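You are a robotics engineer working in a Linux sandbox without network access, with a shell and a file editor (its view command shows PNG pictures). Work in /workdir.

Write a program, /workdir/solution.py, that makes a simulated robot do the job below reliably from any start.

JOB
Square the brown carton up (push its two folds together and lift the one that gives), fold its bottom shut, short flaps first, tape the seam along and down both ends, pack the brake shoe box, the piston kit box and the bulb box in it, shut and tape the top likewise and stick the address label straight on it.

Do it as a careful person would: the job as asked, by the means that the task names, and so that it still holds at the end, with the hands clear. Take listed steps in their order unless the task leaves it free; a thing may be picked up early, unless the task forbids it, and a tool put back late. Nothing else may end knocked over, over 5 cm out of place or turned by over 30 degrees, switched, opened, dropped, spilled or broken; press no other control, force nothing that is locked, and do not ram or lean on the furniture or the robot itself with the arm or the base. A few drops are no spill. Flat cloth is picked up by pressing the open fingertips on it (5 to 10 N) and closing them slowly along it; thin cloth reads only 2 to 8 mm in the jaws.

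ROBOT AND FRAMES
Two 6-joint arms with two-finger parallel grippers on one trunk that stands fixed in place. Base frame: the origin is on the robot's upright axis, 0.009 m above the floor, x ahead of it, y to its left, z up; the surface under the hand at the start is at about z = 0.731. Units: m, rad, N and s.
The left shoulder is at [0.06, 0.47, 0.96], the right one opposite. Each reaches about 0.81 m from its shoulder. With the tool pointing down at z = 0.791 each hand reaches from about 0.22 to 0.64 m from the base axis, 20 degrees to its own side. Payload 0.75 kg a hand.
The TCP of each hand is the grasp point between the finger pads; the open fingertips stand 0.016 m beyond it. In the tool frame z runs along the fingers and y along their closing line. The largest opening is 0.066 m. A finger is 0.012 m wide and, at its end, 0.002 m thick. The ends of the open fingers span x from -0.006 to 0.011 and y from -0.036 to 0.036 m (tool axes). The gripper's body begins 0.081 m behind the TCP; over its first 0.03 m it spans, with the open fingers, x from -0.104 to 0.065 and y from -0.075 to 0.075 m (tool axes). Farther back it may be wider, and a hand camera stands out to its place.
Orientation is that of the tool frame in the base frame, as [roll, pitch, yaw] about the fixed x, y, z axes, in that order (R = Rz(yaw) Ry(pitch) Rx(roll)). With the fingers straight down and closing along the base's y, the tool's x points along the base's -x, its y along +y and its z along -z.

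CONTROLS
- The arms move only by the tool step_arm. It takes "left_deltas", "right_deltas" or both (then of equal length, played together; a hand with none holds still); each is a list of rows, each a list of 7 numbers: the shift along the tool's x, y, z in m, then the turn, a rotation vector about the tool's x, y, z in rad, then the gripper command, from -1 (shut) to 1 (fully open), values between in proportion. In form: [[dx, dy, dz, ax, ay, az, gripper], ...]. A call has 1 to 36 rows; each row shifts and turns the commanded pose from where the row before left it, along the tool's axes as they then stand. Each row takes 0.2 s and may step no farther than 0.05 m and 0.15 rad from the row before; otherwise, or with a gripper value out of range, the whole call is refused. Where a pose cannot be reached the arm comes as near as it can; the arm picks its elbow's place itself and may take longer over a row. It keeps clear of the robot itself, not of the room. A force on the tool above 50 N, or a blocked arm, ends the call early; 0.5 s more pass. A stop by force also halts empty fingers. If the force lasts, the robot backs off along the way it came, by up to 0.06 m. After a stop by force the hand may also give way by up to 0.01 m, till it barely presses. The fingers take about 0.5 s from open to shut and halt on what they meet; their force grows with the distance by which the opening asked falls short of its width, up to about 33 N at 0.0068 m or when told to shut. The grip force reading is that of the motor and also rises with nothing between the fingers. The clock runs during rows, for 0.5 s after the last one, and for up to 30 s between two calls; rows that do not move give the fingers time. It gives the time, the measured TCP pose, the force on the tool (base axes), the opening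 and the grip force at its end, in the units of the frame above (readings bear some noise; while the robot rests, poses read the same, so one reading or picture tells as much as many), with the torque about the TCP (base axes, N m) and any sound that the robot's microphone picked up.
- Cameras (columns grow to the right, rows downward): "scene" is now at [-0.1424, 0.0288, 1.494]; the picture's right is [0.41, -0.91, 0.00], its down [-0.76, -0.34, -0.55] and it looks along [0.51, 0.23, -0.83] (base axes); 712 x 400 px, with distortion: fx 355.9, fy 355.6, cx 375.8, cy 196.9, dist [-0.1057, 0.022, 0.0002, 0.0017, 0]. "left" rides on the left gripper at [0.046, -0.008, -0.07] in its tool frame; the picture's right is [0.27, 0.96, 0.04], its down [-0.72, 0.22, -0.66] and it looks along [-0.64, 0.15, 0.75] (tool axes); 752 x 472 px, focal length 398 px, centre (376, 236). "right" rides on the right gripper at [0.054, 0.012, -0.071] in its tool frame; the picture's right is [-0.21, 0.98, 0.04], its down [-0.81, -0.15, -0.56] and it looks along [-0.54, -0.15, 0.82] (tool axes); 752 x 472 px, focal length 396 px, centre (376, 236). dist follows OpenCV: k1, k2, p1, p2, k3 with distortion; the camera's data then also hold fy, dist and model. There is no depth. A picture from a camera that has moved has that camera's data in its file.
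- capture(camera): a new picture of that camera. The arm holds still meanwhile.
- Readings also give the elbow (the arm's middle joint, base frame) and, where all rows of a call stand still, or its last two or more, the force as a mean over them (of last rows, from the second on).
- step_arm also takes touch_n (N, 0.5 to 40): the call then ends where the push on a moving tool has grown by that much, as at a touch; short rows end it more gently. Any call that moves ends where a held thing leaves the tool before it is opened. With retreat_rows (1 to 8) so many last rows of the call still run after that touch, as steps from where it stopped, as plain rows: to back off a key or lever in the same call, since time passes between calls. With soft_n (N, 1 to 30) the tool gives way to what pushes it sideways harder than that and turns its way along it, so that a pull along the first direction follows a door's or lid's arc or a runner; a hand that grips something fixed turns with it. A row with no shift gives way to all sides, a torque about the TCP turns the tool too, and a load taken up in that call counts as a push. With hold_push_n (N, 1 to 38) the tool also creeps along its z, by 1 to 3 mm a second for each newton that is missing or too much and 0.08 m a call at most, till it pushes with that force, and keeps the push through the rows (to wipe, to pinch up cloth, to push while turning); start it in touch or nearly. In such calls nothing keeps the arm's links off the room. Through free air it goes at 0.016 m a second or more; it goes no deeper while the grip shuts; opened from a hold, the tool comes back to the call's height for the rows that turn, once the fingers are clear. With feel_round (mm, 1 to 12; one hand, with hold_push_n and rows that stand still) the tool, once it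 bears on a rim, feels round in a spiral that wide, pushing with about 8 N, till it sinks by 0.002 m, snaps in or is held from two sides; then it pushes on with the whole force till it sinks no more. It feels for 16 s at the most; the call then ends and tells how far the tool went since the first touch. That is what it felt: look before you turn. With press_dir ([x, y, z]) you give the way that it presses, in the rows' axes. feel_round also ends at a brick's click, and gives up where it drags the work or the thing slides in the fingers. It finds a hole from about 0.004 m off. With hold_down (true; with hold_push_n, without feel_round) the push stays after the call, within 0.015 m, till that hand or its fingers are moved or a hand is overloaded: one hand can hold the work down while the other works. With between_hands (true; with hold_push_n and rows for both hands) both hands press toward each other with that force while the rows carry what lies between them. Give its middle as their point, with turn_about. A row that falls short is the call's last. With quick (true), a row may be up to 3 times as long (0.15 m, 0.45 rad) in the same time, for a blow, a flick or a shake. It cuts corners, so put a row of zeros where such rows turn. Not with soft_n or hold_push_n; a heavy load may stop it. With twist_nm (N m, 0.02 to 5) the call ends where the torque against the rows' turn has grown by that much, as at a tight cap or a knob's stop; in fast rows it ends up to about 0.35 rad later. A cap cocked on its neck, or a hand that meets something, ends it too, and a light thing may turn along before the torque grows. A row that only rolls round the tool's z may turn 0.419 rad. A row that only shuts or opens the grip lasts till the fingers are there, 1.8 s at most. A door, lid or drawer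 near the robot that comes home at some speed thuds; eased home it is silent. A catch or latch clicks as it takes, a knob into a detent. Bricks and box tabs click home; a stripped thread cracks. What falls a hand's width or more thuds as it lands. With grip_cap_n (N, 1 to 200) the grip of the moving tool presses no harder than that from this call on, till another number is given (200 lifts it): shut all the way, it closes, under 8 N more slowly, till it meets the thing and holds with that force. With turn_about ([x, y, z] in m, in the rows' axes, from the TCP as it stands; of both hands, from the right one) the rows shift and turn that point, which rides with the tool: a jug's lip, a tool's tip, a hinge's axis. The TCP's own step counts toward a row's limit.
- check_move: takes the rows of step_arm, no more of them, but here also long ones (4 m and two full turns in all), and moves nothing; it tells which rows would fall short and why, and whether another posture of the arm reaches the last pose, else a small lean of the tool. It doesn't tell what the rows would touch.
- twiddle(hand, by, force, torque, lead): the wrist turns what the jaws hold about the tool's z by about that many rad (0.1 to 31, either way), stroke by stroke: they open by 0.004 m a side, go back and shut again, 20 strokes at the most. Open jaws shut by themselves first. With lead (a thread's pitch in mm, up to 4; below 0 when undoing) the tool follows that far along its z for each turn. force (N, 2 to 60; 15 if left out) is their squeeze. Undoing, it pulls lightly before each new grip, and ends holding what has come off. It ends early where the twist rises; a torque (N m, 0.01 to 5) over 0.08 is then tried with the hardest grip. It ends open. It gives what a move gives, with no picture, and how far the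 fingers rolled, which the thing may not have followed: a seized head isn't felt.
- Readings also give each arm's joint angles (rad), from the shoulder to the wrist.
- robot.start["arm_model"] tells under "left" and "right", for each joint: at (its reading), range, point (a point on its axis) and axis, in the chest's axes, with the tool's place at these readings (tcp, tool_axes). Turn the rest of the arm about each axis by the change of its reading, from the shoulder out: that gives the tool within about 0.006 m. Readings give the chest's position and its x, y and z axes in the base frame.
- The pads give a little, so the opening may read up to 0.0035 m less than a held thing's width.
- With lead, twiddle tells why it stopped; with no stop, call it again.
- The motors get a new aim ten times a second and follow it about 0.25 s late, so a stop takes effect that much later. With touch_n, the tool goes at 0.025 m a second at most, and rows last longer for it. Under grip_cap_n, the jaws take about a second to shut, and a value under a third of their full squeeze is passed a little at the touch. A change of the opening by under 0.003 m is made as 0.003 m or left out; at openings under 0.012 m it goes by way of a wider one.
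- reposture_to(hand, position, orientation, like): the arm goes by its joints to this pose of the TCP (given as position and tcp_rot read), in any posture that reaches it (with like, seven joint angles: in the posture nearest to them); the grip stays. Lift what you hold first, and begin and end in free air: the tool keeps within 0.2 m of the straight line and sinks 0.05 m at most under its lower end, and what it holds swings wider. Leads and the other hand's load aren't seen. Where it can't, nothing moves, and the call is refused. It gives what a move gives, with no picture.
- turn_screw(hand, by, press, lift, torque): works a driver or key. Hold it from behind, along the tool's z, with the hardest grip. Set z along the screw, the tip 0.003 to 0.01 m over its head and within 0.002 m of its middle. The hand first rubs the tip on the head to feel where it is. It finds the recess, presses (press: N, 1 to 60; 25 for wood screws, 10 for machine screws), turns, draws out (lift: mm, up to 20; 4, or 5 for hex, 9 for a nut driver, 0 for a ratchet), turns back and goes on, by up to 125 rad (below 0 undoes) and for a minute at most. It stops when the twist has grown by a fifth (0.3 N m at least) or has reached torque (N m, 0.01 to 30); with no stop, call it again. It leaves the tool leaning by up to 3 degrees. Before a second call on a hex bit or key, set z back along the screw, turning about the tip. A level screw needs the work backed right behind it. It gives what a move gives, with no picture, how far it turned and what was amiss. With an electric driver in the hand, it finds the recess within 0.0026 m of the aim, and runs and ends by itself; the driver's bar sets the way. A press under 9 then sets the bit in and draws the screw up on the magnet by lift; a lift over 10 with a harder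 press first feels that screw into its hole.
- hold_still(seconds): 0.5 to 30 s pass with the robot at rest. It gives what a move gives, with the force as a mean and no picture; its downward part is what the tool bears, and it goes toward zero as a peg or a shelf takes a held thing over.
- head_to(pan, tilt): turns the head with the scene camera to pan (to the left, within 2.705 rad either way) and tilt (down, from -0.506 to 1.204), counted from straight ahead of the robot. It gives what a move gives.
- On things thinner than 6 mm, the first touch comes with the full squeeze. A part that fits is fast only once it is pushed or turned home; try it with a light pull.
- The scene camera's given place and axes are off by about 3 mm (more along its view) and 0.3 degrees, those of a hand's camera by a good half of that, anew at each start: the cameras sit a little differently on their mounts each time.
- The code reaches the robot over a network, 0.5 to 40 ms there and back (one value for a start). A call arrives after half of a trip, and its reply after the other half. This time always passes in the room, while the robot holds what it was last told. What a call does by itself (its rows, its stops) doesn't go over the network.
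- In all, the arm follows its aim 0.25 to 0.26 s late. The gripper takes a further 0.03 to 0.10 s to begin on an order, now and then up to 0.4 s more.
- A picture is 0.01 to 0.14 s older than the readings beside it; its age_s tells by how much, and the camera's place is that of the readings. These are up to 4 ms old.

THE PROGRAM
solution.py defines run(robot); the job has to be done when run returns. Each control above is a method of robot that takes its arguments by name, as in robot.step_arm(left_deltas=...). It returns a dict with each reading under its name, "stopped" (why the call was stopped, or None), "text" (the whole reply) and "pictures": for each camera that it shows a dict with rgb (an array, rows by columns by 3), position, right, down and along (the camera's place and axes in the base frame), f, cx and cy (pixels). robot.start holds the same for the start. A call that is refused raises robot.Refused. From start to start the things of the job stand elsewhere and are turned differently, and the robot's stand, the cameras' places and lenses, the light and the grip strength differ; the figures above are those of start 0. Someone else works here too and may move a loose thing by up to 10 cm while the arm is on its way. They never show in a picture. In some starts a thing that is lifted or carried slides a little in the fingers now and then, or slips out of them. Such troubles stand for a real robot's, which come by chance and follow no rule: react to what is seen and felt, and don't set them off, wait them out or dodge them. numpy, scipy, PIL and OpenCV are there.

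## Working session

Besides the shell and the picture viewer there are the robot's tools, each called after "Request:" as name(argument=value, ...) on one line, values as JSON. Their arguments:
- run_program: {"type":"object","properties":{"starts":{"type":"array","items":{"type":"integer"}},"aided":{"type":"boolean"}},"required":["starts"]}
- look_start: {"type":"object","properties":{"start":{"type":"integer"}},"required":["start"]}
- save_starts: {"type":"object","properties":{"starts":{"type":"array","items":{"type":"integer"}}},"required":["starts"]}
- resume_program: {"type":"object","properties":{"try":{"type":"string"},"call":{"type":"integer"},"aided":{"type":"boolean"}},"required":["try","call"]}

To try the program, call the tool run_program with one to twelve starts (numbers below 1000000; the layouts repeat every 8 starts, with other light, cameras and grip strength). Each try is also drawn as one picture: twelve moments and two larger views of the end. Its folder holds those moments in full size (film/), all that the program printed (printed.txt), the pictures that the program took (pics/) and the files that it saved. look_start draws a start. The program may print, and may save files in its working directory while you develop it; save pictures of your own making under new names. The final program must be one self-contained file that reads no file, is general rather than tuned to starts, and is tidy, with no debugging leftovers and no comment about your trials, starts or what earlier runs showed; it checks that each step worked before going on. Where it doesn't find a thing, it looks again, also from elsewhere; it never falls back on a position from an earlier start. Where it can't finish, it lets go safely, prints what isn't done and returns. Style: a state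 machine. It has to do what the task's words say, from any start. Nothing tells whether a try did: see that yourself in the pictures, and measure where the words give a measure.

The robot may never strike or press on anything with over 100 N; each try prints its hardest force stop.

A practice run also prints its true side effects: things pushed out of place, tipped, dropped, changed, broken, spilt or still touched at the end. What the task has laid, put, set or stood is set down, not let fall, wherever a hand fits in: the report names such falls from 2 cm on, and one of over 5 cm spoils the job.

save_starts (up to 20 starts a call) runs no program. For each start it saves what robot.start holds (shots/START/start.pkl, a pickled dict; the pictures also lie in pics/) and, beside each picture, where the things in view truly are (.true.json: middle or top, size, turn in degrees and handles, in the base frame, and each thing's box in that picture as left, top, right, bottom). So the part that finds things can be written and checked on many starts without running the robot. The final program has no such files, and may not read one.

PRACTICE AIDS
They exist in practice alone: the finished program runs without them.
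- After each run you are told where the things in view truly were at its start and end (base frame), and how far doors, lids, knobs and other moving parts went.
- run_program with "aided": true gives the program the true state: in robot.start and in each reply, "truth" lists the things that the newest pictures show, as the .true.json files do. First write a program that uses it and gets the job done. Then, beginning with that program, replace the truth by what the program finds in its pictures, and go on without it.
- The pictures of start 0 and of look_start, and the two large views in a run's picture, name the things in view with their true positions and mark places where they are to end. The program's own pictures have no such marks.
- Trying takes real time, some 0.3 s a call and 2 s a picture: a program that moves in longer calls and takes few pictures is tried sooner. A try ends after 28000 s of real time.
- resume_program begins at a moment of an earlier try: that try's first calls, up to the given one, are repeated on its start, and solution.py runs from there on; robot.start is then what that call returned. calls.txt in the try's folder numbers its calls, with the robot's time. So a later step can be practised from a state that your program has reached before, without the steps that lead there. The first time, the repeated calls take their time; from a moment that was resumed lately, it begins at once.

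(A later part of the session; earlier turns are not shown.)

```bash
cd /workdir && cat runs/165_start85/log.txt | cut -c1-220; echo; sed -n '/def take_gun/,/def tip_over/p' p/d_job.py
```

```text
== 0 take_label call 585 t=1192
  [0] look carto(426,-102,799,-55) by(0,0,0) 90,82,95,111,90,90 0.99 | sq89 tb90 tf90 tl90 bro(486,-59,799)-55/90
  [1] look label(744,219,822,-38) by(0,0,0) 0 1.00 | sq89 tb90 tf90 tl90 bro(486,-59,799)-55/90
  [2] look label(742,227,815,-38) by(-2,8,0) 0 0.99 l(639,257,929) lag(0,1,0) F(-13,4,0) w66 | sq89 tb90 tf90 tl90
  [3] before l(665,288,835) lag(0,-2,0) F(-9,3,5) w20 | sq89 tb90 tf90 tl90 bro(486,-59,799)-55/90
  [4] pulled l(595,342,964) lag(0,0,1) F(10,-2,-5) w0 | sq89 tb90 tf90 tl90
== 1 lay_label call 599 t=1215
  [5] look carto(426,-102,799,-55) by(0,0,0) 90,82,96,116,90,90 0.99 | sq89 tb90 tf90 tl90
  [6] look carto(427,-102,799,-55) by(1,0,0) 90,83,96,116,90,90 0.93 l(404,-72,963) lag(-2,2,-3) F(-6,9,0) w0 | sq89 tb90 tf90 tl90 confirm
  hangs 0.9181953 0.57868755
== 2 rub_label call 615 t=1251
  [8] look carto(424,-104,799,-55) by(-2,-3,0) 90,82,97,116,90,90 0.99 l(330,352,1120) lag(0,-2,0) F(0,-1,-6) w8 r(328,-348,1121) lag(2,-2,-1) F(8,5,4) w40 | sq89 tb90 tf90 tl90
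== 3 check_label call 637 t=1290
  [9] look carto(424,-104,799,-55) by(0,0,0) 90,82,98,116,90,90 1.00 l(330,352,1120) lag(0,-2,0) F(1,-1,-5) w8 r(329,-349,1121) lag(1,-1,-1) F(8,5,4) w40 | sq89 tb90 tf90 tl90
  laid -5,-1,0 0.7450275669593581 1.0
== 4 done call 639 t=1290

    def take_gun(self):
        self.taped, gun = False, self.grasp_gun(self.find_gun())
        if not (self.gun_place and gun.near(self.gun, 0.035, 18)):
            self.gun_place = gun
        self.gun = gun
        return 'right_gun'

    def find_gun(self, *other_stances):
        return self.eyes.follow(self.gun, *other_stances, masks=self.carton.solids())

    def grasp_gun(self, gun):
        """Shuts the right hand on the handle, and gives the gun as seen from close by."""
        arms = self.arms
        arms.swing(right=gun_grip(gun, 0.034).back(0.2))
        arms.line(right=gun_grip(gun).back(0.09))
        gun = self.eyes.confirm(gun, 'right', 0.015)
        grip = gun_grip(gun)
        arms.line(right=grip.back(0.06))
        arms.line(0.01, right=grip.back(0.003), rest=2)
        higher = arms.feel_down('right', 5) + GUN_THICKNESS / 2 - gun.p[2]
        note('around', None, round(higher, 4))  #D
        require(abs(higher) < 0.009, 'the fingers have not come down on the table beside the tape gun')
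        gun = gun.varied(vec(0, 0, higher, 0))
        arms.line(0.003, right=gun_grip(gun), rest=2)
        note('eased', None)  #D
        if arms.jaws('right', 0) > 0.021:  # only the fingertips have reached the handle
            arms.jaws('right', 0.034)
            arms.line(0.003, right=gun_grip(gun).back(-0.003), rest=2)
        require(0.015 < arms.jaws('right', 0) < 0.025, 'the jaws have missed the handle of the tape gun')
        arms.load['right'] = (GUN_GRIP.inverse().at(*GUN_BALANCE), GUN_WEIGHT)
        return gun

    def raise_gun(self, gun):
        self.arms.sweep(lambda s: {'right': gun_raised(gun, s, GUN_PICK)}, 22)
        require(self.arms.width('right') > 0.015, 'the tape gun has slipped out')

    def swing_gun(self, *poses):
        """Takes the gun to the first of the poses; it is turned high up, since it may hang low."""
        target = best_posture('right', list(poses))
        if self.arms.aim['right'][4] < 0:
            for posture in WRIST_FLIP[::-1]:
                self.arms.swing(right=posture)
        for roll in (self.arms.aim['right'][5], target[5]):
            log('  inhand', inhand(self))  #D
            self.arms.swing(right=vec(*GUN_ALOFT, roll))
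        log('  inhand', inhand(self))  #D
        self.arms.swing(right=list(poses))

    def right_gun(self):
        """Its weight may have swivelled the gun in the jaws: the hand turns back while the gun's side rests against the carton."""
        self.raise_gun(self.gun)
        arms, carton = self.arms, self.look()
        first = roomiest('right', [gun_beside(carton, 1, off, 0.03) for off in (0.06, 0.045, 0.035)], [], 0.02)
        self.swing_gun(first, gun_beside(carton, 0))
        arms.line(0.01, right=gun_beside(carton, 1, 0.005))
        note('beside', 'right', inhand(self))  #D
        arms.sweep(lambda s: {'right': gun_beside(carton, 1 - s)}, 20, rest=3)
        note('righted', 'right', inhand(self))  #D
        arms.line(right=gun_beside(carton, 0, 0.015, 0.01))
        arms.line(right=gun_beside(carton, 0, 0.02, 0.1))
        log('  inhand', inhand(self))  #D
        for posture in WRIST_FLIP:  # the gun hangs plumb all along this way, so it stays as it is in the jaws
            arms.swing(right=posture)
        return 'tape'

    def tape(self):
        """Rolls up the right end, along the seam and down the left end, and tips the gun onto its blade to cut."""
        arms, lid = self.arms, self.look().lid()
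        u, w = lid.R[:, 0], lid.R[:, 1]
        end, top = LENGTH / 2 + CARD + ROLLER_RADIUS, ROLLER_RADIUS
        bias, now = np.zeros(3), [end + 0.03, 0.03, -30, 0, 0]

        def at(along, height, lean_deg, push_u, push_z):
            seam = lid.moved(lid.R @ bias)
            grip = gun_at(seam, along, height, lean_deg) @ GUN_GRIP
            return {'right': arms.pressing('right', grip, u * push_u + Z * push_z, seam.at(along, 0, height))}

        def roller():
            return self.held_gun().at(*GUN_ROLLER)

        def roll(*key, step=0.005, rest=1, feel=None):
            count = 1 + int(max(norm(np.subtract(key, now)[:2]) / step, abs(key[2] - now[2]) / 3))
            arms.sweep(lambda s: at(*mix(now, key, s)), count, rest)
            now[:] = key
            TAPE.append(f"{I_([key[0]*1000, key[1]*1000])}>{I_(roller() * 1000 - vec(key[0], 0, key[1]) * 1000)}{'!' * (arms.width('right') > 0.02)}{''.join(w[0] for w in ' '.join(SPY.snd).split())}{trueroller(self)}"); SPY.snd = []  #D
            require(arms.width('right') < 0.024 and abs(roller()[0] - key[0] - bias[0]) < 0.02, 'the roller has caught on the carton')
            if feel is not None:
                bias[feel] = np.clip((roller() - vec(key[0], 0, key[1]))[feel], -0.013, 0.013)

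        def first_lean(height):
            """As steep as leaves the tape roll clear of the table."""
            return np.interp(lid.p[2] + height - self.table.p[2], [0.064, 0.125], [-59, -87])

        def steer():
            """Pressed down, the gun settles toward the near side in the jaws; the hand allows for as much of that as the seam permits."""
            aside = roller_aside(self.eyes.view('left'), lid.at(now[0], bias[1], now[1]), w)
            if aside is not None:
                bias[1] = np.clip(ROLLER_DRIFT, -0.007 - aside, 0.01 - aside)
            return aside

        def hang(per_opening):
            """How far the roller has sunk because a weak grip has been pried open."""
            return np.clip(per_opening * (arms.width('right') - width - 0.0003), 0, 0.025)

        def press_left_end(height):
            height += hang(14)
            roll(-end, height, steepest_lean(arms, lid, height), 5.5, 0, rest=3, feel=0)

        arms.swing(right=[gun_at(lid, *key) @ GUN_GRIP for key in (now[:3], (end, -0.04, -70), (0, 0, 10), (-end, -0.04, 60))])
        askew = steer()
        require(askew is not None and abs(askew) < 0.027, 'the tape gun does not hang straight in the jaws')
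        roll(end + 0.02, -0.041, first_lean(-0.041), 0, 0, step=0.015)
        width = arms.width('right')
        for height in (-0.043, -0.04, -0.026, -0.012, -0.003):
            sunk = hang(20)
            roll(end - sunk / 10, height + sunk, first_lean(height) - deg(sunk / 0.2), -5, 0, rest=3, feel=0)
            bias[1] += (ROLLER_DRIFT - bias[1]) / 3.5
        roll(end + 0.004, top + 0.02, -45, 0, 0)
        bias[0] = min(bias[0], 0) / 2
        for along, over in ((0.101, 0.02), (0.086, 0.008)):
            roll(along + 0.002, top + over, 5, 0, 0)
            steer()
            roll(along, top, 5, 0, -6, rest=3, feel=2)
        for along in (0.07, 0.05):
            steer()
            roll(along, top, 5, 0, -8, feel=2)
        askew = steer() or 0
        arms.line(0.01, left=arms.pose('left').moved(Z * 0.04 - u * 0.01))
        arms.swing(left=steady(lid, 0.03))
        arms.line(0.005, left=arms.pressing('left', steady(lid, 0), -Z * 16))
        note('hold')  #D
        for along in (0, -0.06, -0.095):
            roll(along, top, 8, 0, -9, feel=2)
        note('try')  #D
        roll(now[0] - roller()[0] - 0.103, top, 8, 0, -9, rest=2)
        roll(min(-0.108, roller()[0]), top + 0.002, 20, 0, 0)
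        bias[:] = 0.003 - 0.5 * bias[2], ROLLER_DRIFT - askew / 2, 0.3 * bias[2]
        roll(-end - 0.017, top, 50, 0, -1)
        arms.line(0.005, left=arms.pressing('left', steady(lid, 0), -Z * 20))
        width, rips, unfelt = arms.width('right'), arms.sounds['rip'], bias[0]
        sinking = np.interp(arms.reply['right_gripper_force'], [22, 30], [0.007, 0])
        for first in sinking - vec(0.009, 0.016, 0.003):
            if arms.sounds['rip'] == rips:  # the tape is heard unrolling once it has taken round the corner
                bias[0] = unfelt
                roll(-end - 0.017, first + 0.002, steepest_lean(arms, lid, first) - 9, 0, 0)  # the arm only sinks from here on
                for height in (first, first - 0.002, sinking - 0.024):
                    press_left_end(height)
        for height in (-0.037, -0.05):
            press_left_end(height)
        note('end', 'scene', now[2])  #D
        roll(-end, now[1], 30, 3, 0, rest=3)
        self.taped = True
        return 'lift_gun'

    def lift_gun(self):
        """Takes the gun off the carton from wherever its roller is, and then the left hand."""
        arms, lid, gun = self.arms, self.carton.lid(), self.held_gun()
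        along, _, height = gun.at(*GUN_ROLLER)
        keys = [(along, height, deg(np.arcsin(gun.R[0, 0]))), (1.22 * along, height + 0.004, -200 * along),
                (1.35 * along, 0.06, -120 * along), (0.1, 0.1, 0)]
        for a, b in zip(keys, keys[1:]):
            arms.sweep(lambda s: {'right': gun_at(lid, *mix(a, b, s)) @ GUN_GRIP}, 12)
        arms.line(0.01, left=arms.pose('left').moved(Z * 0.05))
        return 'put_gun'

    def put_gun(self):
        """Between its two uses the gun lies a little aside if it is in the way; in the end it is back in its place."""
        arms, span = self.arms, np.vstack(self.gun_place.blocks())[:, 1]
        aside = np.clip(span.max() + 0.35, 0, max(0.04, span.min() + 0.49))
        self.gun = self.gun_place if self.upright else self.gun_place.varied(vec(0, -aside, 0, 0))
        arms.swing(left=PARK['left'])
        self.swing_gun(gun_raised(self.gun, 1, GUN_GRIP))
        arms.sweep(lambda s: {'right': gun_raised(self.gun, 1 - s, GUN_GRIP)}, 22, rest=2)
        arms.jaws('right', 0.034)
        arms.line(right=gun_grip(self.gun).back(0.2))
        arms.swing(right=PARK['right'])
        return 'check_gun'

    def check_gun(self):
        require(self.find_gun().near(self.gun, 0.028, 14), 'the tape gun does not lie in its place')
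        return 'check_tape' if self.taped else 'check_place'

    def fetch_gun(self):
        """After a slip the gun may lie out of place, or stand on edge and have to be laid on its side first."""
        arms, gun = self.arms, self.find_gun(self.gun.on_edge())
        if gun.R[2, 2] > 0.5:
            self.raise_gun(self.grasp_gun(gun))
            return 'put_gun'
        poses = max((gun_laying(gun, way) for way in (1, -1)),
                    key=lambda poses: min(0.2, joint_room(joint_path('right', best_posture('right', poses), poses))))
        arms.swing(right=poses)
        arms.line(0.01, right=poses[1])
        require(arms.jaws('right', 0) > 0.025, 'the jaws have missed the handle of the tape gun')
        note('gripped')  #D
        for pose in poses[2:4]:
            arms.line(0.003, right=pose)
        note('rolled')  #D
        arms.jaws('right', 0.054)
        note('opened')  #D
        arms.line(0.005, right=poses[4])
        arms.line(right=poses[0])
        arms.swing(right=PARK['right'])
        return 'check_gun'

    def check_tape(self):
        arms, lid = self.arms, self.look().lid()
        on_top = tape_runs(self.eyes.view(), lid.at(-0.102, 0, 0), lid.at(0.102, 0, 0), lid.R[:, 1])
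        edges = {hand: lid.at(SIDE[hand] * (LENGTH / 2 + CARD), 0, 0) for hand in HANDS}
        arms.swing(**{hand: viewing(hand, edges[hand] - Z * 0.03, aside_deg, 38, 0, 0.22) for hand, aside_deg in zip(HANDS, (0, 50))})
        on_ends = [tape_runs(self.eyes.view(hand), edge - Z * 0.01, edge - Z * 0.032, lid.R[:, 1]) for hand, edge in edges.items()]
        arms.swing(**PARK)
        require(on_top and all(on_ends), 'the tape does not run along the whole seam and down both ends')
        self.steps_done += 1
        return 'take_label' if self.upright else 'tip_over'

    def tip_over(self):
```

```bash
cd /workdir && ./mk2 -q -t 12
```

```text
built 2025 lines
```

Request:
run_program(starts=[88,89,90,91,92,93,94,95,96,97,98,99], aided=true)

```text
start 88: the program ran to its end; ended at 1191 s after 585 calls; force stops 0; side effects: none; picture: runs/166_start88/film.png
truly, at the start (base frame, m): brown carton middle [0.451, -0.078, 0.733], turned -102.0 degrees; brake shoe box middle [0.369, 0.165, 0.751], turned -101.0 degrees; brown carton inside top [0.407, -0.068, 0.81], turned -102.0 degrees; piston kit box middle [0.481, 0.194, 0.752], turned -119.0 degrees; bulb box middle [0.538, 0.12, 0.749], turned -104.0 degrees; address label middle [0.648, 0.125, 0.806], turned -102.0 degrees; brown carton back bottom flap middle [0.333, -0.205, 0.742], turned to 0.0 degrees (shut 90.0, open 0.0); brown carton front bottom flap middle [0.364, -0.059, 0.733], turned to 0.0 degrees (shut 90.0, open 0.0); brown carton left bottom flap middle [0.375, -0.025, 0.74], turned to 0.0 degrees (shut 90.0, open 0.0); brown carton back wall middle [0.42, -0.224, 0.742], turned to 178.0 degrees (shut 90.0, open 0.0); brown carton left wall middle [0.459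, -0.043, 0.74], turned to 2.0 degrees (shut 90.0, open 0.0); brown carton back top flap middle [0.506, -0.243, 0.742], turned to 0.0 degrees (shut 90.0, open 0.0); brown carton front top flap middle [0.538, -0.096, 0.733], turned to 0.0 degrees (shut 90.0, open 0.0); brown carton left top flap middle [0.542, -0.061, 0.74], turned to 0.0 degrees (shut 90.0, open 0.0); carton leaflet middle [0.722, -0.213, 0.864], turned -102.0 degrees; label feeder middle [0.674, 0.12, 0.769], turned -102.0 degrees
truly, at the end (base frame, m): address label middle [0.421, -0.122, 0.836], turned -148.0 degrees; brown carton back top flap middle [0.391, -0.142, 0.834], turned to 90.3 degrees (shut 90.0, open 0.0); brown carton right top flap middle [0.462, -0.184, 0.83], turned to 90.0 degrees (shut 90.0, open 0.0); brown carton back wall middle [0.358, -0.162, 0.783], turned to 90.3 degrees (shut 90.0, open 0.0); red tape gun middle [0.399, -0.447, 0.76], turned -69.0 degrees; brown carton right wall middle [0.482, -0.217, 0.783], turned to 89.7 degrees (shut 90.0, open 0.0); brown carton front top flap middle [0.456, -0.101, 0.834], turned to 90.3 degrees (shut 90.0, open 0.0); brown carton left top flap middle [0.385, -0.059, 0.83], turned to 90.0 degrees (shut 90.0, open 0.0)
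truly, parts that move: brown carton back bottom flap turns from 90 (shut) to 0 (open) degrees: 0 at the start, -0.1 to 90.3 on the way, 90 at the end; brown carton front bottom flap turns from 90 (shut) to 0 (open) degrees: 0 at the start, 0 to 90.3 on the way, 90 at the end; brown carton left bottom flap turns from 90 (shut) to 0 (open) degrees: 0 at the start, 0 to 129.2 on the way, 89.8 at the end; brown carton back wall turns from 90 (shut) to 0 (open) degrees: 178 at the start, 45 to 178 on the way, 90.3 at the end; brown carton left wall turns from 90 (shut) to 0 (open) degrees: 2 at the start, 2 to 135 on the way, 89.7 at the end; brown carton back top flap turns from 90 (shut) to 0 (open) degrees: 0 at the start, -1.6 to 90.3 on the way, 90.3 at the end; brown carton front top flap turns from 90 (shut) to 0 (open) degrees: 0 at the start, -1.5 to 90.3 on the way, 90.3 at the end; brown carton left top flap turns from 90 (shut) to 0 (open) degrees: 0 at the start, 0 to 122.1 on the way, 90 at the end

start 89: the program ran to its end; ended at 1232 s after 597 calls; force stops 0; side effects: none; picture: runs/166_start89/film.png
truly, at the start (base frame, m): brake shoe box middle [0.297, 0.317, 0.769], turned -70.0 degrees; brown carton inside top [0.302, 0.033, 0.827], turned -64.0 degrees; piston kit box middle [0.38, 0.297, 0.77], turned -79.0 degrees; bulb box middle [0.448, 0.305, 0.767], turned -91.0 degrees; address label middle [0.546, 0.308, 0.824], turned -106.0 degrees; brown carton back wall middle [0.408, -0.082, 0.759], turned to 178.0 degrees (shut 90.0, open 0.0); brown carton back bottom flap middle [0.328, -0.121, 0.759], turned to 0.0 degrees (shut 90.0, open 0.0); brown carton left wall middle [0.326, 0.084, 0.757], turned to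 2.0 degrees (shut 90.0, open 0.0); brown carton front bottom flap middle [0.262, 0.014, 0.75], turned to 0.0 degrees (shut 90.0, open 0.0); brown carton back top flap middle [0.488, -0.042, 0.759], turned to 0.0 degrees (shut 90.0, open 0.0); brown carton left bottom flap middle [0.25, 0.047, 0.757], turned to 0.0 degrees (shut 90.0, open 0.0); brown carton front top flap middle [0.422, 0.092, 0.75], turned to 0.0 degrees (shut 90.0, open 0.0); brown carton left top flap middle [0.403, 0.122, 0.757], turned to 0.0 degrees (shut 90.0, open 0.0); label feeder middle [0.571, 0.301, 0.786], turned -106.0 degrees; carton leaflet middle [0.689, -0.02, 0.881], turned -89.0 degrees; red tape gun middle [0.474, -0.348, 0.777], turned 41.0 degrees
truly, at the end (base frame, m): address label middle [0.419, -0.088, 0.853], turned -141.0 degrees; brown carton back top flap middle [0.39, -0.112, 0.851], turned to 90.3 degrees (shut 90.0, open 0.0); brown carton right top flap middle [0.467, -0.144, 0.848], turned to 90.0 degrees (shut 90.0, open 0.0); red tape gun middle [0.484, -0.349, 0.777], turned 40.0 degrees; brown carton back wall middle [0.36, -0.136, 0.801], turned to 89.7 degrees (shut 90.0, open 0.0); brown carton right wall middle [0.491, -0.174, 0.801], turned to 90.3 degrees (shut 90.0, open 0.0); brown carton front top flap middle [0.45, -0.064, 0.851], turned to 90.3 degrees (shut 90.0, open 0.0); label feeder middle [0.571, 0.301, 0.786], turned -106.0 degrees; brown carton left top flap middle [0.373, -0.031, 0.848], turned to 90.0 degrees (shut 90.0, open 0.0)
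truly, parts that move: brown carton back wall turns from 90 (shut) to 0 (open) degrees: 178 at the start, 45 to 178 on the way, 89.7 at the end; brown carton back bottom flap turns from 90 (shut) to 0 (open) degrees: 0 at the start, -1.1 to 90.3 on the way, 90 at the end; brown carton left wall turns from 90 (shut) to 0 (open) degrees: 2 at the start, 2 to 135 on the way, 90.3 at the end; brown carton front bottom flap turns from 90 (shut) to 0 (open) degrees: 0 at the start, -0.9 to 90.3 on the way, 90 at the end; brown carton back top flap turns from 90 (shut) to 0 (open) degrees: 0 at the start, -2.1 to 90.3 on the way, 90.3 at the end; brown carton left bottom flap turns from 90 (shut) to 0 (open) degrees: 0 at the start, 0 to 127.9 on the way, 89.8 at the end; brown carton front top flap turns from 90 (shut) to 0 (open) degrees: 0 at the start, -0.3 to 90.3 on the way, 90.3 at the end; brown carton left top flap turns from 90 (shut) to 0 (open) degrees: 0 at the start, 0 to 121.9 on the way, 90 at the end

start 90: the program ran to its end; ended at 1199 s after 596 calls; force stops 0; side effects: none; picture: runs/166_start90/film.png
truly, at the start (base frame, m): brown carton middle [0.442, -0.044, 0.735], turned -92.0 degrees; brake shoe box middle [0.481, 0.22, 0.755], turned -77.0 degrees; brown carton inside top [0.398, -0.042, 0.812], turned -92.0 degrees; piston kit box middle [0.571, 0.183, 0.756], turned -102.0 degrees; bulb box middle [0.65, 0.227, 0.753], turned -93.0 degrees; address label middle [0.742, 0.218, 0.809], turned -97.0 degrees; brown carton left bottom flap middle [0.359, -0.005, 0.742], turned to 0.0 degrees (shut 90.0, open 0.0); brown carton front bottom flap middle [0.353, -0.04, 0.735], turned to 0.0 degrees (shut 90.0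, open 0.0); brown carton left wall middle [0.444, -0.009, 0.742], turned to 2.0 degrees (shut 90.0, open 0.0); brown carton back bottom flap middle [0.347, -0.19, 0.744], turned to 0.0 degrees (shut 90.0, open 0.0); brown carton back wall middle [0.436, -0.194, 0.744], turned to 178.0 degrees (shut 90.0, open 0.0); brown carton left top flap middle [0.528, -0.013, 0.742], turned to 0.0 degrees (shut 90.0, open 0.0); brown carton front top flap middle [0.531, -0.048, 0.735], turned to 0.0 degrees (shut 90.0, open 0.0); brown carton back top flap middle [0.524, -0.198, 0.744], turned to 0.0 degrees (shut 90.0, open 0.0)
truly, at the end (base frame, m): brown carton middle [0.486, -0.075, 0.786], turned -58.0 degrees; address label middle [0.421, -0.118, 0.838], turned -148.0 degrees; brown carton right top flap middle [0.46, -0.181, 0.833], turned to 90.0 degrees (shut 90.0, open 0.0); brown carton back top flap middle [0.391, -0.14, 0.836], turned to 90.3 degrees (shut 90.0, open 0.0); brown carton back wall middle [0.358, -0.16, 0.786], turned to 92.1 degrees (shut 90.0, open 0.0); brown carton right wall middle [0.481, -0.213, 0.786], turned to 87.9 degrees (shut 90.0, open 0.0); brown carton front top flap middle [0.454, -0.095, 0.836], turned to 90.3 degrees (shut 90.0, open 0.0); brown carton left top flap middle [0.385, -0.054, 0.833], turned to 90.0 degrees (shut 90.0, open 0.0); red tape gun middle [0.528, -0.427, 0.762], turned -30.0 degrees
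truly, parts that move: brown carton left bottom flap turns from 90 (shut) to 0 (open) degrees: 0 at the start, 0 to 129 on the way, 89.9 at the end; brown carton front bottom flap turns from 90 (shut) to 0 (open) degrees: 0 at the start, 0 to 90.3 on the way, 90 at the end; brown carton left wall turns from 90 (shut) to 0 (open) degrees: 2 at the start, 2 to 135 on the way, 87.9 at the end; brown carton back bottom flap turns from 90 (shut) to 0 (open) degrees: 0 at the start, 0 to 90.3 on the way, 90 at the end; brown carton back wall turns from 90 (shut) to 0 (open) degrees: 178 at the start, 45 to 178 on the way, 92.1 at the end; brown carton left top flap turns from 90 (shut) to 0 (open) degrees: 0 at the start, 0 to 121.8 on the way, 90 at the end; brown carton front top flap turns from 90 (shut) to 0 (open) degrees: 0 at the start, -1.1 to 90.3 on the way, 90.3 at the end; brown carton back top flap turns from 90 (shut) to 0 (open) degrees: 0 at the start, -2.2 to 90.3 on the way, 90.3 at the end

start 91: the program ran to its end; ended at 1202 s after 586 calls; force stops 0; side effects: none; picture: runs/166_start91/film.png
truly, at the start (base frame, m): brown carton middle [0.428, 0.043, 0.735], turned -87.0 degrees; brake shoe box middle [0.302, 0.265, 0.755], turned -77.0 degrees; brown carton inside top [0.383, 0.041, 0.811], turned -87.0 degrees; piston kit box middle [0.388, 0.317, 0.757], turned -77.0 degrees; bulb box middle [0.465, 0.276, 0.753], turned -92.0 degrees; address label middle [0.573, 0.283, 0.808], turned -82.0 degrees; brown carton back bottom flap middle [0.348, -0.111, 0.744], turned to 0.0 degrees (shut 90.0, open 0.0); label feeder middle [0.598, 0.287, 0.77], turned -82.0 degrees; brown carton front bottom flap middle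 [0.339, 0.038, 0.735], turned to 0.0 degrees (shut 90.0, open 0.0); brown carton back wall middle [0.436, -0.106, 0.744], turned to 178.0 degrees (shut 90.0, open 0.0); brown carton left bottom flap middle [0.341, 0.074, 0.741], turned to 0.0 degrees (shut 90.0, open 0.0); brown carton left wall middle [0.426, 0.078, 0.741], turned to 2.0 degrees (shut 90.0, open 0.0); brown carton back top flap middle [0.525, -0.101, 0.744], turned to 0.0 degrees (shut 90.0, open 0.0); brown carton front top flap middle [0.517, 0.048, 0.735], turned to 0.0 degrees (shut 90.0, open 0.0); brown carton left top flap middle [0.511, 0.083, 0.741], turned to 0.0 degrees (shut 90.0, open 0.0); carton leaflet middle [0.701, -0.019, 0.866], turned -90.0 degrees
truly, at the end (base frame, m): brown carton middle [0.479, -0.071, 0.785], turned -57.0 degrees; address label middle [0.415, -0.114, 0.838], turned -147.0 degrees; brown carton back top flap middle [0.383, -0.136, 0.836], turned to 90.2 degrees (shut 90.0, open 0.0); brown carton right top flap middle [0.456, -0.175, 0.832], turned to 90.0 degrees (shut 90.0, open 0.0); brown carton back wall middle [0.352, -0.157, 0.785], turned to 90.6 degrees (shut 90.0, open 0.0); brown carton right wall middle [0.477, -0.207, 0.785], turned to 89.4 degrees (shut 90.0, open 0.0); brown carton front top flap middle [0.447, -0.092, 0.836], turned to 90.3 degrees (shut 90.0, open 0.0); red tape gun middle [0.513, -0.351, 0.762], turned -7.0 degrees; brown carton left top flap middle [0.375, -0.052, 0.832], turned to 90.0 degrees (shut 90.0, open 0.0)
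truly, parts that move: brown carton back bottom flap turns from 90 (shut) to 0 (open) degrees: 0 at the start, -0.7 to 90.3 on the way, 90 at the end; brown carton front bottom flap turns from 90 (shut) to 0 (open) degrees: 0 at the start, -0.1 to 90.3 on the way, 90 at the end; brown carton back wall turns from 90 (shut) to 0 (open) degrees: 178 at the start, 45 to 178 on the way, 90.6 at the end; brown carton left bottom flap turns from 90 (shut) to 0 (open) degrees: 0 at the start, -0.1 to 129.4 on the way, 89.9 at the end; brown carton left wall turns from 90 (shut) to 0 (open) degrees: 2 at the start, 2 to 135 on the way, 89.4 at the end; brown carton back top flap turns from 90 (shut) to 0 (open) degrees: 0 at the start, -2.1 to 90.3 on the way, 90.2 at the end; brown carton front top flap turns from 90 (shut) to 0 (open) degrees: 0 at the start, -0.8 to 90.3 on the way, 90.3 at the end; brown carton left top flap turns from 90 (shut) to 0 (open) degrees: 0 at the start, 0 to 121.6 on the way, 90 at the end

start 92: the program ran to its end; ended at 1229 s after 617 calls; force stops 0; side effects: none; picture: runs/166_start92/film.png
truly, at the start (base frame, m): brown carton middle [0.413, -0.099, 0.747], turned -83.0 degrees; brake shoe box middle [0.404, 0.141, 0.767], turned -93.0 degrees; brown carton inside top [0.369, -0.105, 0.824], turned -83.0 degrees; piston kit box middle [0.57, 0.072, 0.769], turned 48.0 degrees; bulb box middle [0.506, 0.171, 0.765], turned 95.0 degrees; address label middle [0.685, 0.166, 0.82], turned -104.0 degrees; brown carton left bottom flap middle [0.324, -0.075, 0.754], turned to 0.0 degrees (shut 90.0, open 0.0); brown carton front bottom flap middle [0.325, -0.11, 0.747], turned to 0.0 degrees (shut 90.0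, open 0.0); brown carton left wall middle [0.408, -0.064, 0.754], turned to 2.0 degrees (shut 90.0, open 0.0); brown carton back bottom flap middle [0.344, -0.259, 0.756], turned to 0.0 degrees (shut 90.0, open 0.0); brown carton back wall middle [0.432, -0.248, 0.756], turned to 178.0 degrees (shut 90.0, open 0.0); brown carton left top flap middle [0.493, -0.054, 0.754], turned to 0.0 degrees (shut 90.0, open 0.0); brown carton front top flap middle [0.501, -0.088, 0.747], turned to 0.0 degrees (shut 90.0, open 0.0); brown carton back top flap middle [0.52, -0.237, 0.756], turned to 0.0 degrees (shut 90.0, open 0.0); red tape gun middle [0.387, -0.441, 0.774], turned -45.0 degrees; carton leaflet middle [0.744, -0.191, 0.878], turned -105.0 degrees
truly, at the end (base frame, m): address label middle [0.423, -0.116, 0.85], turned -147.0 degrees; brown carton back top flap middle [0.393, -0.136, 0.848], turned to 90.3 degrees (shut 90.0, open 0.0); brown carton right top flap middle [0.465, -0.176, 0.844], turned to 90.0 degrees (shut 90.0, open 0.0); red tape gun middle [0.385, -0.443, 0.774], turned -44.0 degrees; brown carton back wall middle [0.361, -0.157, 0.798], turned to 90.5 degrees (shut 90.0, open 0.0); brown carton right wall middle [0.486, -0.208, 0.798], turned to 89.5 degrees (shut 90.0, open 0.0); brown carton front top flap middle [0.457, -0.093, 0.848], turned to 90.3 degrees (shut 90.0, open 0.0); brown carton left top flap middle [0.385, -0.053, 0.844], turned to 90.0 degrees (shut 90.0, open 0.0)
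truly, parts that move: brown carton left bottom flap turns from 90 (shut) to 0 (open) degrees: 0 at the start, 0 to 128.9 on the way, 89.8 at the end; brown carton front bottom flap turns from 90 (shut) to 0 (open) degrees: 0 at the start, 0 to 90.3 on the way, 90 at the end; brown carton left wall turns from 90 (shut) to 0 (open) degrees: 2 at the start, 2 to 135 on the way, 89.5 at the end; brown carton back bottom flap turns from 90 (shut) to 0 (open) degrees: 0 at the start, 0 to 90.3 on the way, 90 at the end; brown carton back wall turns from 90 (shut) to 0 (open) degrees: 178 at the start, 45 to 178 on the way, 90.5 at the end; brown carton left top flap turns from 90 (shut) to 0 (open) degrees: 0 at the start, 0 to 121.7 on the way, 90 at the end; brown carton front top flap turns from 90 (shut) to 0 (open) degrees: 0 at the start, -1.3 to 90.3 on the way, 90.3 at the end; brown carton back top flap turns from 90 (shut) to 0 (open) degrees: 0 at the start, -2.8 to 90.3 on the way, 90.3 at the end
pick_box: the fingers have come down on something

start 93: the program ran to its end; ended at 1239 s after 598 calls; force stops 0; side effects: none; picture: runs/166_start93/film.png
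truly, at the start (base frame, m): brown carton middle [0.446, -0.056, 0.748], turned -101.0 degrees; brake shoe box middle [0.664, 0.099, 0.766], turned 97.0 degrees; brown carton inside top [0.402, -0.047, 0.825], turned -101.0 degrees; piston kit box middle [0.432, 0.139, 0.768], turned 97.0 degrees; bulb box middle [0.569, 0.195, 0.764], turned -89.0 degrees; address label middle [0.741, 0.217, 0.822], turned -128.0 degrees; brown carton back bottom flap middle [0.329, -0.185, 0.757], turned to 0.0 degrees (shut 90.0, open 0.0); brown carton front bottom flap middle [0.359, -0.038, 0.748], turned to 0.0 degrees (shut 90.0, open 0.0); brown carton left bottom flap middle [0.369, -0.005, 0.755], turned to 0.0 degrees (shut 90.0, open 0.0); brown carton back wall middle [0.416, -0.203, 0.757], turned to 178.0 degrees (shut 90.0, open 0.0); brown carton left wall middle [0.453, -0.022, 0.755], turned to 2.0 degrees (shut 90.0, open 0.0); brown carton back top flap middle [0.503, -0.22, 0.757], turned to 0.0 degrees (shut 90.0, open 0.0); brown carton front top flap middle [0.533, -0.074, 0.748], turned to 0.0 degrees (shut 90.0, open 0.0); brown carton left top flap middle [0.536, -0.038, 0.755], turned to 0.0 degrees (shut 90.0, open 0.0); red tape gun middle [0.481, -0.432, 0.776], turned 28.0 degrees
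truly, at the end (base frame, m): brown carton middle [0.489, -0.064, 0.799], turned -55.0 degrees; address label middle [0.426, -0.109, 0.851], turned -144.0 degrees; brown carton back top flap middle [0.396, -0.132, 0.849], turned to 90.3 degrees (shut 90.0, open 0.0); brown carton right top flap middle [0.469, -0.17, 0.846], turned to 90.0 degrees (shut 90.0, open 0.0); brown carton back wall middle [0.364, -0.154, 0.799], turned to 90.9 degrees (shut 90.0, open 0.0); brown carton right wall middle [0.491, -0.201, 0.799], turned to 89.1 degrees (shut 90.0, open 0.0); red tape gun middle [0.484, -0.435, 0.776], turned 27.0 degrees; brown carton front top flap middle [0.458, -0.086, 0.849], turned to 90.3 degrees (shut 90.0, open 0.0); brown carton left top flap middle [0.384, -0.049, 0.846], turned to 90.0 degrees (shut 90.0, open 0.0)
truly, parts that move: brown carton back bottom flap turns from 90 (shut) to 0 (open) degrees: 0 at the start, 0 to 90.3 on the way, 90 at the end; brown carton front bottom flap turns from 90 (shut) to 0 (open) degrees: 0 at the start, 0 to 90.3 on the way, 90 at the end; brown carton left bottom flap turns from 90 (shut) to 0 (open) degrees: 0 at the start, 0 to 131.6 on the way, 89.7 at the end; brown carton back wall turns from 90 (shut) to 0 (open) degrees: 178 at the start, 45 to 178 on the way, 90.9 at the end; brown carton left wall turns from 90 (shut) to 0 (open) degrees: 2 at the start, 2 to 135 on the way, 89.1 at the end; brown carton back top flap turns from 90 (shut) to 0 (open) degrees: 0 at the start, -2.6 to 90.3 on the way, 90.3 at the end; brown carton front top flap turns from 90 (shut) to 0 (open) degrees: 0 at the start, -1.2 to 90.3 on the way, 90.3 at the end; brown carton left top flap turns from 90 (shut) to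 0 (open) degrees: 0 at the start, 0 to 122.2 on the way, 90 at the end

start 94: the program ran to its end; ended at 1221 s after 593 calls; force stops 0; side effects: none; picture: runs/166_start94/film.png
truly, at the start (base frame, m): brown carton middle [0.451, -0.105, 0.737], turned -105.0 degrees; brake shoe box middle [0.476, 0.147, 0.758], turned 62.0 degrees; brown carton inside top [0.408, -0.094, 0.814], turned -105.0 degrees; piston kit box middle [0.391, 0.169, 0.759], turned 65.0 degrees; bulb box middle [0.555, 0.093, 0.756], turned -115.0 degrees; address label middle [0.657, 0.089, 0.81], turned -105.0 degrees; brown carton front bottom flap middle [0.365, -0.082, 0.737], turned to 0.0 degrees (shut 90.0, open 0.0); brown carton left bottom flap middle [0.378, -0.049, 0.744], turned to 0.0 degrees (shut 90.0, open 0.0); brown carton back bottom flap middle [0.327, -0.227, 0.746], turned to 0.0 degrees (shut 90.0, open 0.0); brown carton left wall middle [0.46, -0.071, 0.744], turned to 2.0 degrees (shut 90.0, open 0.0); brown carton back wall middle [0.413, -0.25, 0.746], turned to 178.0 degrees (shut 90.0, open 0.0); brown carton left top flap middle [0.542, -0.092, 0.744], turned to 0.0 degrees (shut 90.0, open 0.0); brown carton front top flap middle [0.537, -0.127, 0.737], turned to 0.0 degrees (shut 90.0, open 0.0); brown carton back top flap middle [0.499, -0.272, 0.746], turned to 0.0 degrees (shut 90.0, open 0.0); label feeder middle [0.682, 0.083, 0.773], turned -105.0 degrees; carton leaflet middle [0.716, -0.252, 0.868], turned -105.0 degrees
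truly, at the end (base frame, m): address label middle [0.414, -0.113, 0.84], turned -148.0 degrees; brown carton right top flap middle [0.455, -0.177, 0.834], turned to 90.0 degrees (shut 90.0, open 0.0); brown carton back top flap middle [0.385, -0.135, 0.838], turned to 90.3 degrees (shut 90.0, open 0.0); brown carton back wall middle [0.352, -0.154, 0.788], turned to 90.7 degrees (shut 90.0, open 0.0); brown carton right wall middle [0.475, -0.21, 0.788], turned to 89.3 degrees (shut 90.0, open 0.0); red tape gun middle [0.408, -0.483, 0.764], turned -29.0 degrees; brown carton front top flap middle [0.45, -0.093, 0.838], turned to 90.3 degrees (shut 90.0, open 0.0); brown carton left top flap middle [0.38, -0.051, 0.834], turned to 90.0 degrees (shut 90.0, open 0.0)
truly, parts that move: brown carton front bottom flap turns from 90 (shut) to 0 (open) degrees: 0 at the start, 0 to 90.3 on the way, 90 at the end; brown carton left bottom flap turns from 90 (shut) to 0 (open) degrees: 0 at the start, 0 to 132.3 on the way, 89.8 at the end; brown carton back bottom flap turns from 90 (shut) to 0 (open) degrees: 0 at the start, 0 to 90.3 on the way, 90 at the end; brown carton left wall turns from 90 (shut) to 0 (open) degrees: 2 at the start, 2 to 135 on the way, 89.3 at the end; brown carton back wall turns from 90 (shut) to 0 (open) degrees: 178 at the start, 45 to 178 on the way, 90.7 at the end; brown carton left top flap turns from 90 (shut) to 0 (open) degrees: 0 at the start, 0 to 121.5 on the way, 90 at the end; brown carton front top flap turns from 90 (shut) to 0 (open) degrees: 0 at the start, -1 to 90.3 on the way, 90.3 at the end; brown carton back top flap turns from 90 (shut) to 0 (open) degrees: 0 at the start, -2.5 to 90.3 on the way, 90.3 at the end

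start 95: the program ran to its end; ended at 1187 s after 592 calls; force stops 0; side effects: none; picture: runs/166_start95/film.png
truly, at the start (base frame, m): brown carton middle [0.45, -0.101, 0.735], turned -104.0 degrees; brake shoe box middle [0.383, 0.111, 0.753], turned -89.0 degrees; brown carton inside top [0.406, -0.091, 0.812], turned -104.0 degrees; piston kit box middle [0.535, 0.115, 0.755], turned 61.0 degrees; bulb box middle [0.459, 0.134, 0.751], turned 67.0 degrees; address label middle [0.654, 0.095, 0.808], turned -104.0 degrees; brown carton back bottom flap middle [0.327, -0.225, 0.744], turned to 0.0 degrees (shut 90.0, open 0.0); brown carton front bottom flap middle [0.363, -0.08, 0.735], turned to 0.0 degrees (shut 90.0, open 0.0); brown carton back wall middle [0.413, -0.247, 0.744], turned to 178.0 degrees (shut 90.0, open 0.0); brown carton left bottom flap middle [0.376, -0.047, 0.742], turned to 0.0 degrees (shut 90.0, open 0.0); brown carton left wall middle [0.458, -0.067, 0.742], turned to 2.0 degrees (shut 90.0, open 0.0); brown carton back top flap middle [0.499, -0.269, 0.744], turned to 0.0 degrees (shut 90.0, open 0.0); brown carton front top flap middle [0.536, -0.123, 0.735], turned to 0.0 degrees (shut 90.0, open 0.0); brown carton left top flap middle [0.54, -0.088, 0.742], turned to 0.0 degrees (shut 90.0, open 0.0)
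truly, at the end (base frame, m): brown carton middle [0.492, -0.075, 0.785], turned -58.0 degrees; address label middle [0.425, -0.117, 0.838], turned -148.0 degrees; brown carton back top flap middle [0.395, -0.137, 0.836], turned to 90.2 degrees (shut 90.0, open 0.0); brown carton right top flap middle [0.467, -0.178, 0.832], turned to 90.0 degrees (shut 90.0, open 0.0); brown carton back wall middle [0.363, -0.157, 0.785], turned to 90.3 degrees (shut 90.0, open 0.0); brown carton right wall middle [0.487, -0.211, 0.785], turned to 89.7 degrees (shut 90.0, open 0.0); brown carton front top flap middle [0.46, -0.095, 0.836], turned to 90.3 degrees (shut 90.0, open 0.0); red tape gun middle [0.418, -0.506, 0.762], turned -116.0 degrees; brown carton left top flap middle [0.388, -0.054, 0.832], turned to 90.0 degrees (shut 90.0, open 0.0)
truly, parts that move: brown carton back bottom flap turns from 90 (shut) to 0 (open) degrees: 0 at the start, 0 to 90.3 on the way, 90 at the end; brown carton front bottom flap turns from 90 (shut) to 0 (open) degrees: 0 at the start, 0 to 90.3 on the way, 90 at the end; brown carton back wall turns from 90 (shut) to 0 (open) degrees: 178 at the start, 45 to 178 on the way, 90.3 at the end; brown carton left bottom flap turns from 90 (shut) to 0 (open) degrees: 0 at the start, 0 to 129.4 on the way, 89.8 at the end; brown carton left wall turns from 90 (shut) to 0 (open) degrees: 2 at the start, 2 to 135 on the way, 89.7 at the end; brown carton back top flap turns from 90 (shut) to 0 (open) degrees: 0 at the start, -2.6 to 90.3 on the way, 90.2 at the end; brown carton front top flap turns from 90 (shut) to 0 (open) degrees: 0 at the start, -0.6 to 90.3 on the way, 90.3 at the end; brown carton left top flap turns from 90 (shut) to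 0 (open) degrees: 0 at the start, 0 to 122.1 on the way, 90 at the end

start 96: the program ran to its end; ended at 1404 s after 704 calls; force stops 0; side effects: none; picture: runs/166_start96/film.png
truly, at the start (base frame, m): brown carton middle [0.451, -0.077, 0.733], turned -102.0 degrees; brake shoe box middle [0.369, 0.165, 0.751], turned -101.0 degrees; brown carton inside top [0.407, -0.068, 0.81], turned -102.0 degrees; piston kit box middle [0.481, 0.194, 0.752], turned -119.0 degrees; bulb box middle [0.538, 0.12, 0.749], turned -104.0 degrees; address label middle [0.648, 0.126, 0.806], turned -102.0 degrees; brown carton back bottom flap middle [0.333, -0.205, 0.742], turned to 0.0 degrees (shut 90.0, open 0.0); brown carton front bottom flap middle [0.364, -0.059, 0.733], turned to 0.0 degrees (shut 90.0, open 0.0); brown carton back wall middle [0.42, -0.224, 0.742], turned to 178.0 degrees (shut 90.0, open 0.0); brown carton left bottom flap middle [0.375, -0.025, 0.74], turned to 0.0 degrees (shut 90.0, open 0.0); brown carton left wall middle [0.459, -0.043, 0.74], turned to 2.0 degrees (shut 90.0, open 0.0); brown carton back top flap middle [0.506, -0.243, 0.742], turned to 0.0 degrees (shut 90.0, open 0.0); brown carton front top flap middle [0.538, -0.096, 0.733], turned to 0.0 degrees (shut 90.0, open 0.0); brown carton left top flap middle [0.542, -0.061, 0.74], turned to 0.0 degrees (shut 90.0, open 0.0); red tape gun middle [0.403, -0.457, 0.76], turned -69.0 degrees; carton leaflet middle [0.722, -0.213, 0.864], turned -102.0 degrees
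truly, at the end (base frame, m): address label middle [0.42, -0.121, 0.836], turned -150.0 degrees; brown carton right top flap middle [0.458, -0.186, 0.83], turned to 90.0 degrees (shut 90.0, open 0.0); brown carton back top flap middle [0.388, -0.142, 0.834], turned to 90.3 degrees (shut 90.0, open 0.0); brown carton back wall middle [0.355, -0.161, 0.783], turned to 90.5 degrees (shut 90.0, open 0.0); red tape gun middle [0.396, -0.451, 0.76], turned -70.0 degrees; brown carton right wall middle [0.477, -0.219, 0.783], turned to 89.5 degrees (shut 90.0, open 0.0); brown carton front top flap middle [0.454, -0.102, 0.834], turned to 90.3 degrees (shut 90.0, open 0.0); brown carton left top flap middle [0.384, -0.058, 0.83], turned to 90.0 degrees (shut 90.0, open 0.0)
truly, parts that move: brown carton back bottom flap turns from 90 (shut) to 0 (open) degrees: 0 at the start, -1.1 to 90.3 on the way, 90 at the end; brown carton front bottom flap turns from 90 (shut) to 0 (open) degrees: 0 at the start, -0.1 to 90.3 on the way, 90 at the end; brown carton back wall turns from 90 (shut) to 0 (open) degrees: 178 at the start, 45 to 178 on the way, 90.5 at the end; brown carton left bottom flap turns from 90 (shut) to 0 (open) degrees: 0 at the start, 0 to 128.7 on the way, 89.8 at the end; brown carton left wall turns from 90 (shut) to 0 (open) degrees: 2 at the start, 2 to 135 on the way, 89.5 at the end; brown carton back top flap turns from 90 (shut) to 0 (open) degrees: 0 at the start, -1.6 to 90.3 on the way, 90.3 at the end; brown carton front top flap turns from 90 (shut) to 0 (open) degrees: 0 at the start, -1.2 to 90.3 on the way, 90.3 at the end; brown carton left top flap turns from 90 (shut) to 0 (open) degrees: 0 at the start, 0 to 122.1 on the way, 90 at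 the end
check_tape: the tape does not run along the whole seam and down both ends

start 97: the program ran to its end; ended at 1318 s after 636 calls; force stops 0; side effects: none; picture: runs/166_start97/film.png
truly, at the start (base frame, m): brown carton middle [0.342, 0.053, 0.75], turned -64.0 degrees; brake shoe box middle [0.297, 0.317, 0.769], turned -70.0 degrees; brown carton inside top [0.302, 0.033, 0.827], turned -64.0 degrees; piston kit box middle [0.38, 0.297, 0.77], turned -79.0 degrees; bulb box middle [0.448, 0.305, 0.767], turned -91.0 degrees; address label middle [0.546, 0.308, 0.824], turned -106.0 degrees; brown carton left bottom flap middle [0.25, 0.047, 0.757], turned to 0.0 degrees (shut 90.0, open 0.0); brown carton front bottom flap middle [0.262, 0.014, 0.75], turned to 0.0 degrees (shut 90.0, open 0.0); brown carton left wall middle [0.326, 0.084, 0.757], turned to 2.0 degrees (shut 90.0, open 0.0); brown carton back bottom flap middle [0.328, -0.121, 0.759], turned to 0.0 degrees (shut 90.0, open 0.0); brown carton left top flap middle [0.403, 0.122, 0.757], turned to 0.0 degrees (shut 90.0, open 0.0); brown carton back wall middle [0.408, -0.082, 0.759], turned to 178.0 degrees (shut 90.0, open 0.0); brown carton front top flap middle [0.422, 0.092, 0.75], turned to 0.0 degrees (shut 90.0, open 0.0); brown carton back top flap middle [0.488, -0.042, 0.759], turned to 0.0 degrees (shut 90.0, open 0.0); label feeder middle [0.571, 0.301, 0.786], turned -106.0 degrees; carton leaflet middle [0.689, -0.02, 0.881], turned -89.0 degrees
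truly, at the end (base frame, m): address label middle [0.423, -0.097, 0.853], turned -145.0 degrees; brown carton right top flap middle [0.465, -0.157, 0.848], turned to 90.0 degrees (shut 90.0, open 0.0); brown carton back top flap middle [0.393, -0.119, 0.851], turned to 90.3 degrees (shut 90.0, open 0.0); red tape gun middle [0.474, -0.354, 0.777], turned 41.0 degrees; brown carton back wall middle [0.361, -0.141, 0.801], turned to 91.0 degrees (shut 90.0, open 0.0); brown carton right wall middle [0.487, -0.189, 0.801], turned to 89.0 degrees (shut 90.0, open 0.0); brown carton front top flap middle [0.455, -0.074, 0.851], turned to 90.3 degrees (shut 90.0, open 0.0); brown carton left top flap middle [0.383, -0.036, 0.848], turned to 90.0 degrees (shut 90.0, open 0.0); label feeder middle [0.571, 0.301, 0.786], turned -106.0 degrees
truly, parts that move: brown carton left bottom flap turns from 90 (shut) to 0 (open) degrees: 0 at the start, 0 to 128.1 on the way, 89.8 at the end; brown carton front bottom flap turns from 90 (shut) to 0 (open) degrees: 0 at the start, -4.3 to 90.3 on the way, 90 at the end; brown carton left wall turns from 90 (shut) to 0 (open) degrees: 2 at the start, 2 to 133.4 on the way, 89 at the end; brown carton back bottom flap turns from 90 (shut) to 0 (open) degrees: 0 at the start, -3.3 to 90.3 on the way, 90 at the end; brown carton left top flap turns from 90 (shut) to 0 (open) degrees: 0 at the start, 0 to 121.9 on the way, 90 at the end; brown carton back wall turns from 90 (shut) to 0 (open) degrees: 178 at the start, 46.6 to 178 on the way, 91 at the end; brown carton front top flap turns from 90 (shut) to 0 (open) degrees: 0 at the start, -1.8 to 90.3 on the way, 90.3 at the end; brown carton back top flap turns from 90 (shut)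 to 0 (open) degrees: 0 at the start, -1.5 to 90.3 on the way, 90.3 at the end
fold_short: a short flap is jammed

start 98: the program ran to its end; ended at 1197 s after 596 calls; force stops 0; side effects: none; picture: runs/166_start98/film.png
truly, at the start (base frame, m): brown carton middle [0.442, -0.044, 0.735], turned -92.0 degrees; brake shoe box middle [0.481, 0.22, 0.755], turned -77.0 degrees; brown carton inside top [0.398, -0.042, 0.812], turned -92.0 degrees; piston kit box middle [0.571, 0.183, 0.756], turned -102.0 degrees; bulb box middle [0.65, 0.227, 0.753], turned -93.0 degrees; address label middle [0.742, 0.218, 0.809], turned -97.0 degrees; brown carton left bottom flap middle [0.359, -0.005, 0.742], turned to 0.0 degrees (shut 90.0, open 0.0); brown carton front bottom flap middle [0.353, -0.04, 0.735], turned to 0.0 degrees (shut 90.0, open 0.0); brown carton back bottom flap middle [0.347, -0.19, 0.744], turned to 0.0 degrees (shut 90.0, open 0.0); brown carton left wall middle [0.444, -0.009, 0.742], turned to 2.0 degrees (shut 90.0, open 0.0); brown carton back wall middle [0.436, -0.194, 0.744], turned to 178.0 degrees (shut 90.0, open 0.0); brown carton left top flap middle [0.528, -0.013, 0.742], turned to 0.0 degrees (shut 90.0, open 0.0); brown carton front top flap middle [0.531, -0.048, 0.735], turned to 0.0 degrees (shut 90.0, open 0.0); brown carton back top flap middle [0.524, -0.198, 0.744], turned to 0.0 degrees (shut 90.0, open 0.0)
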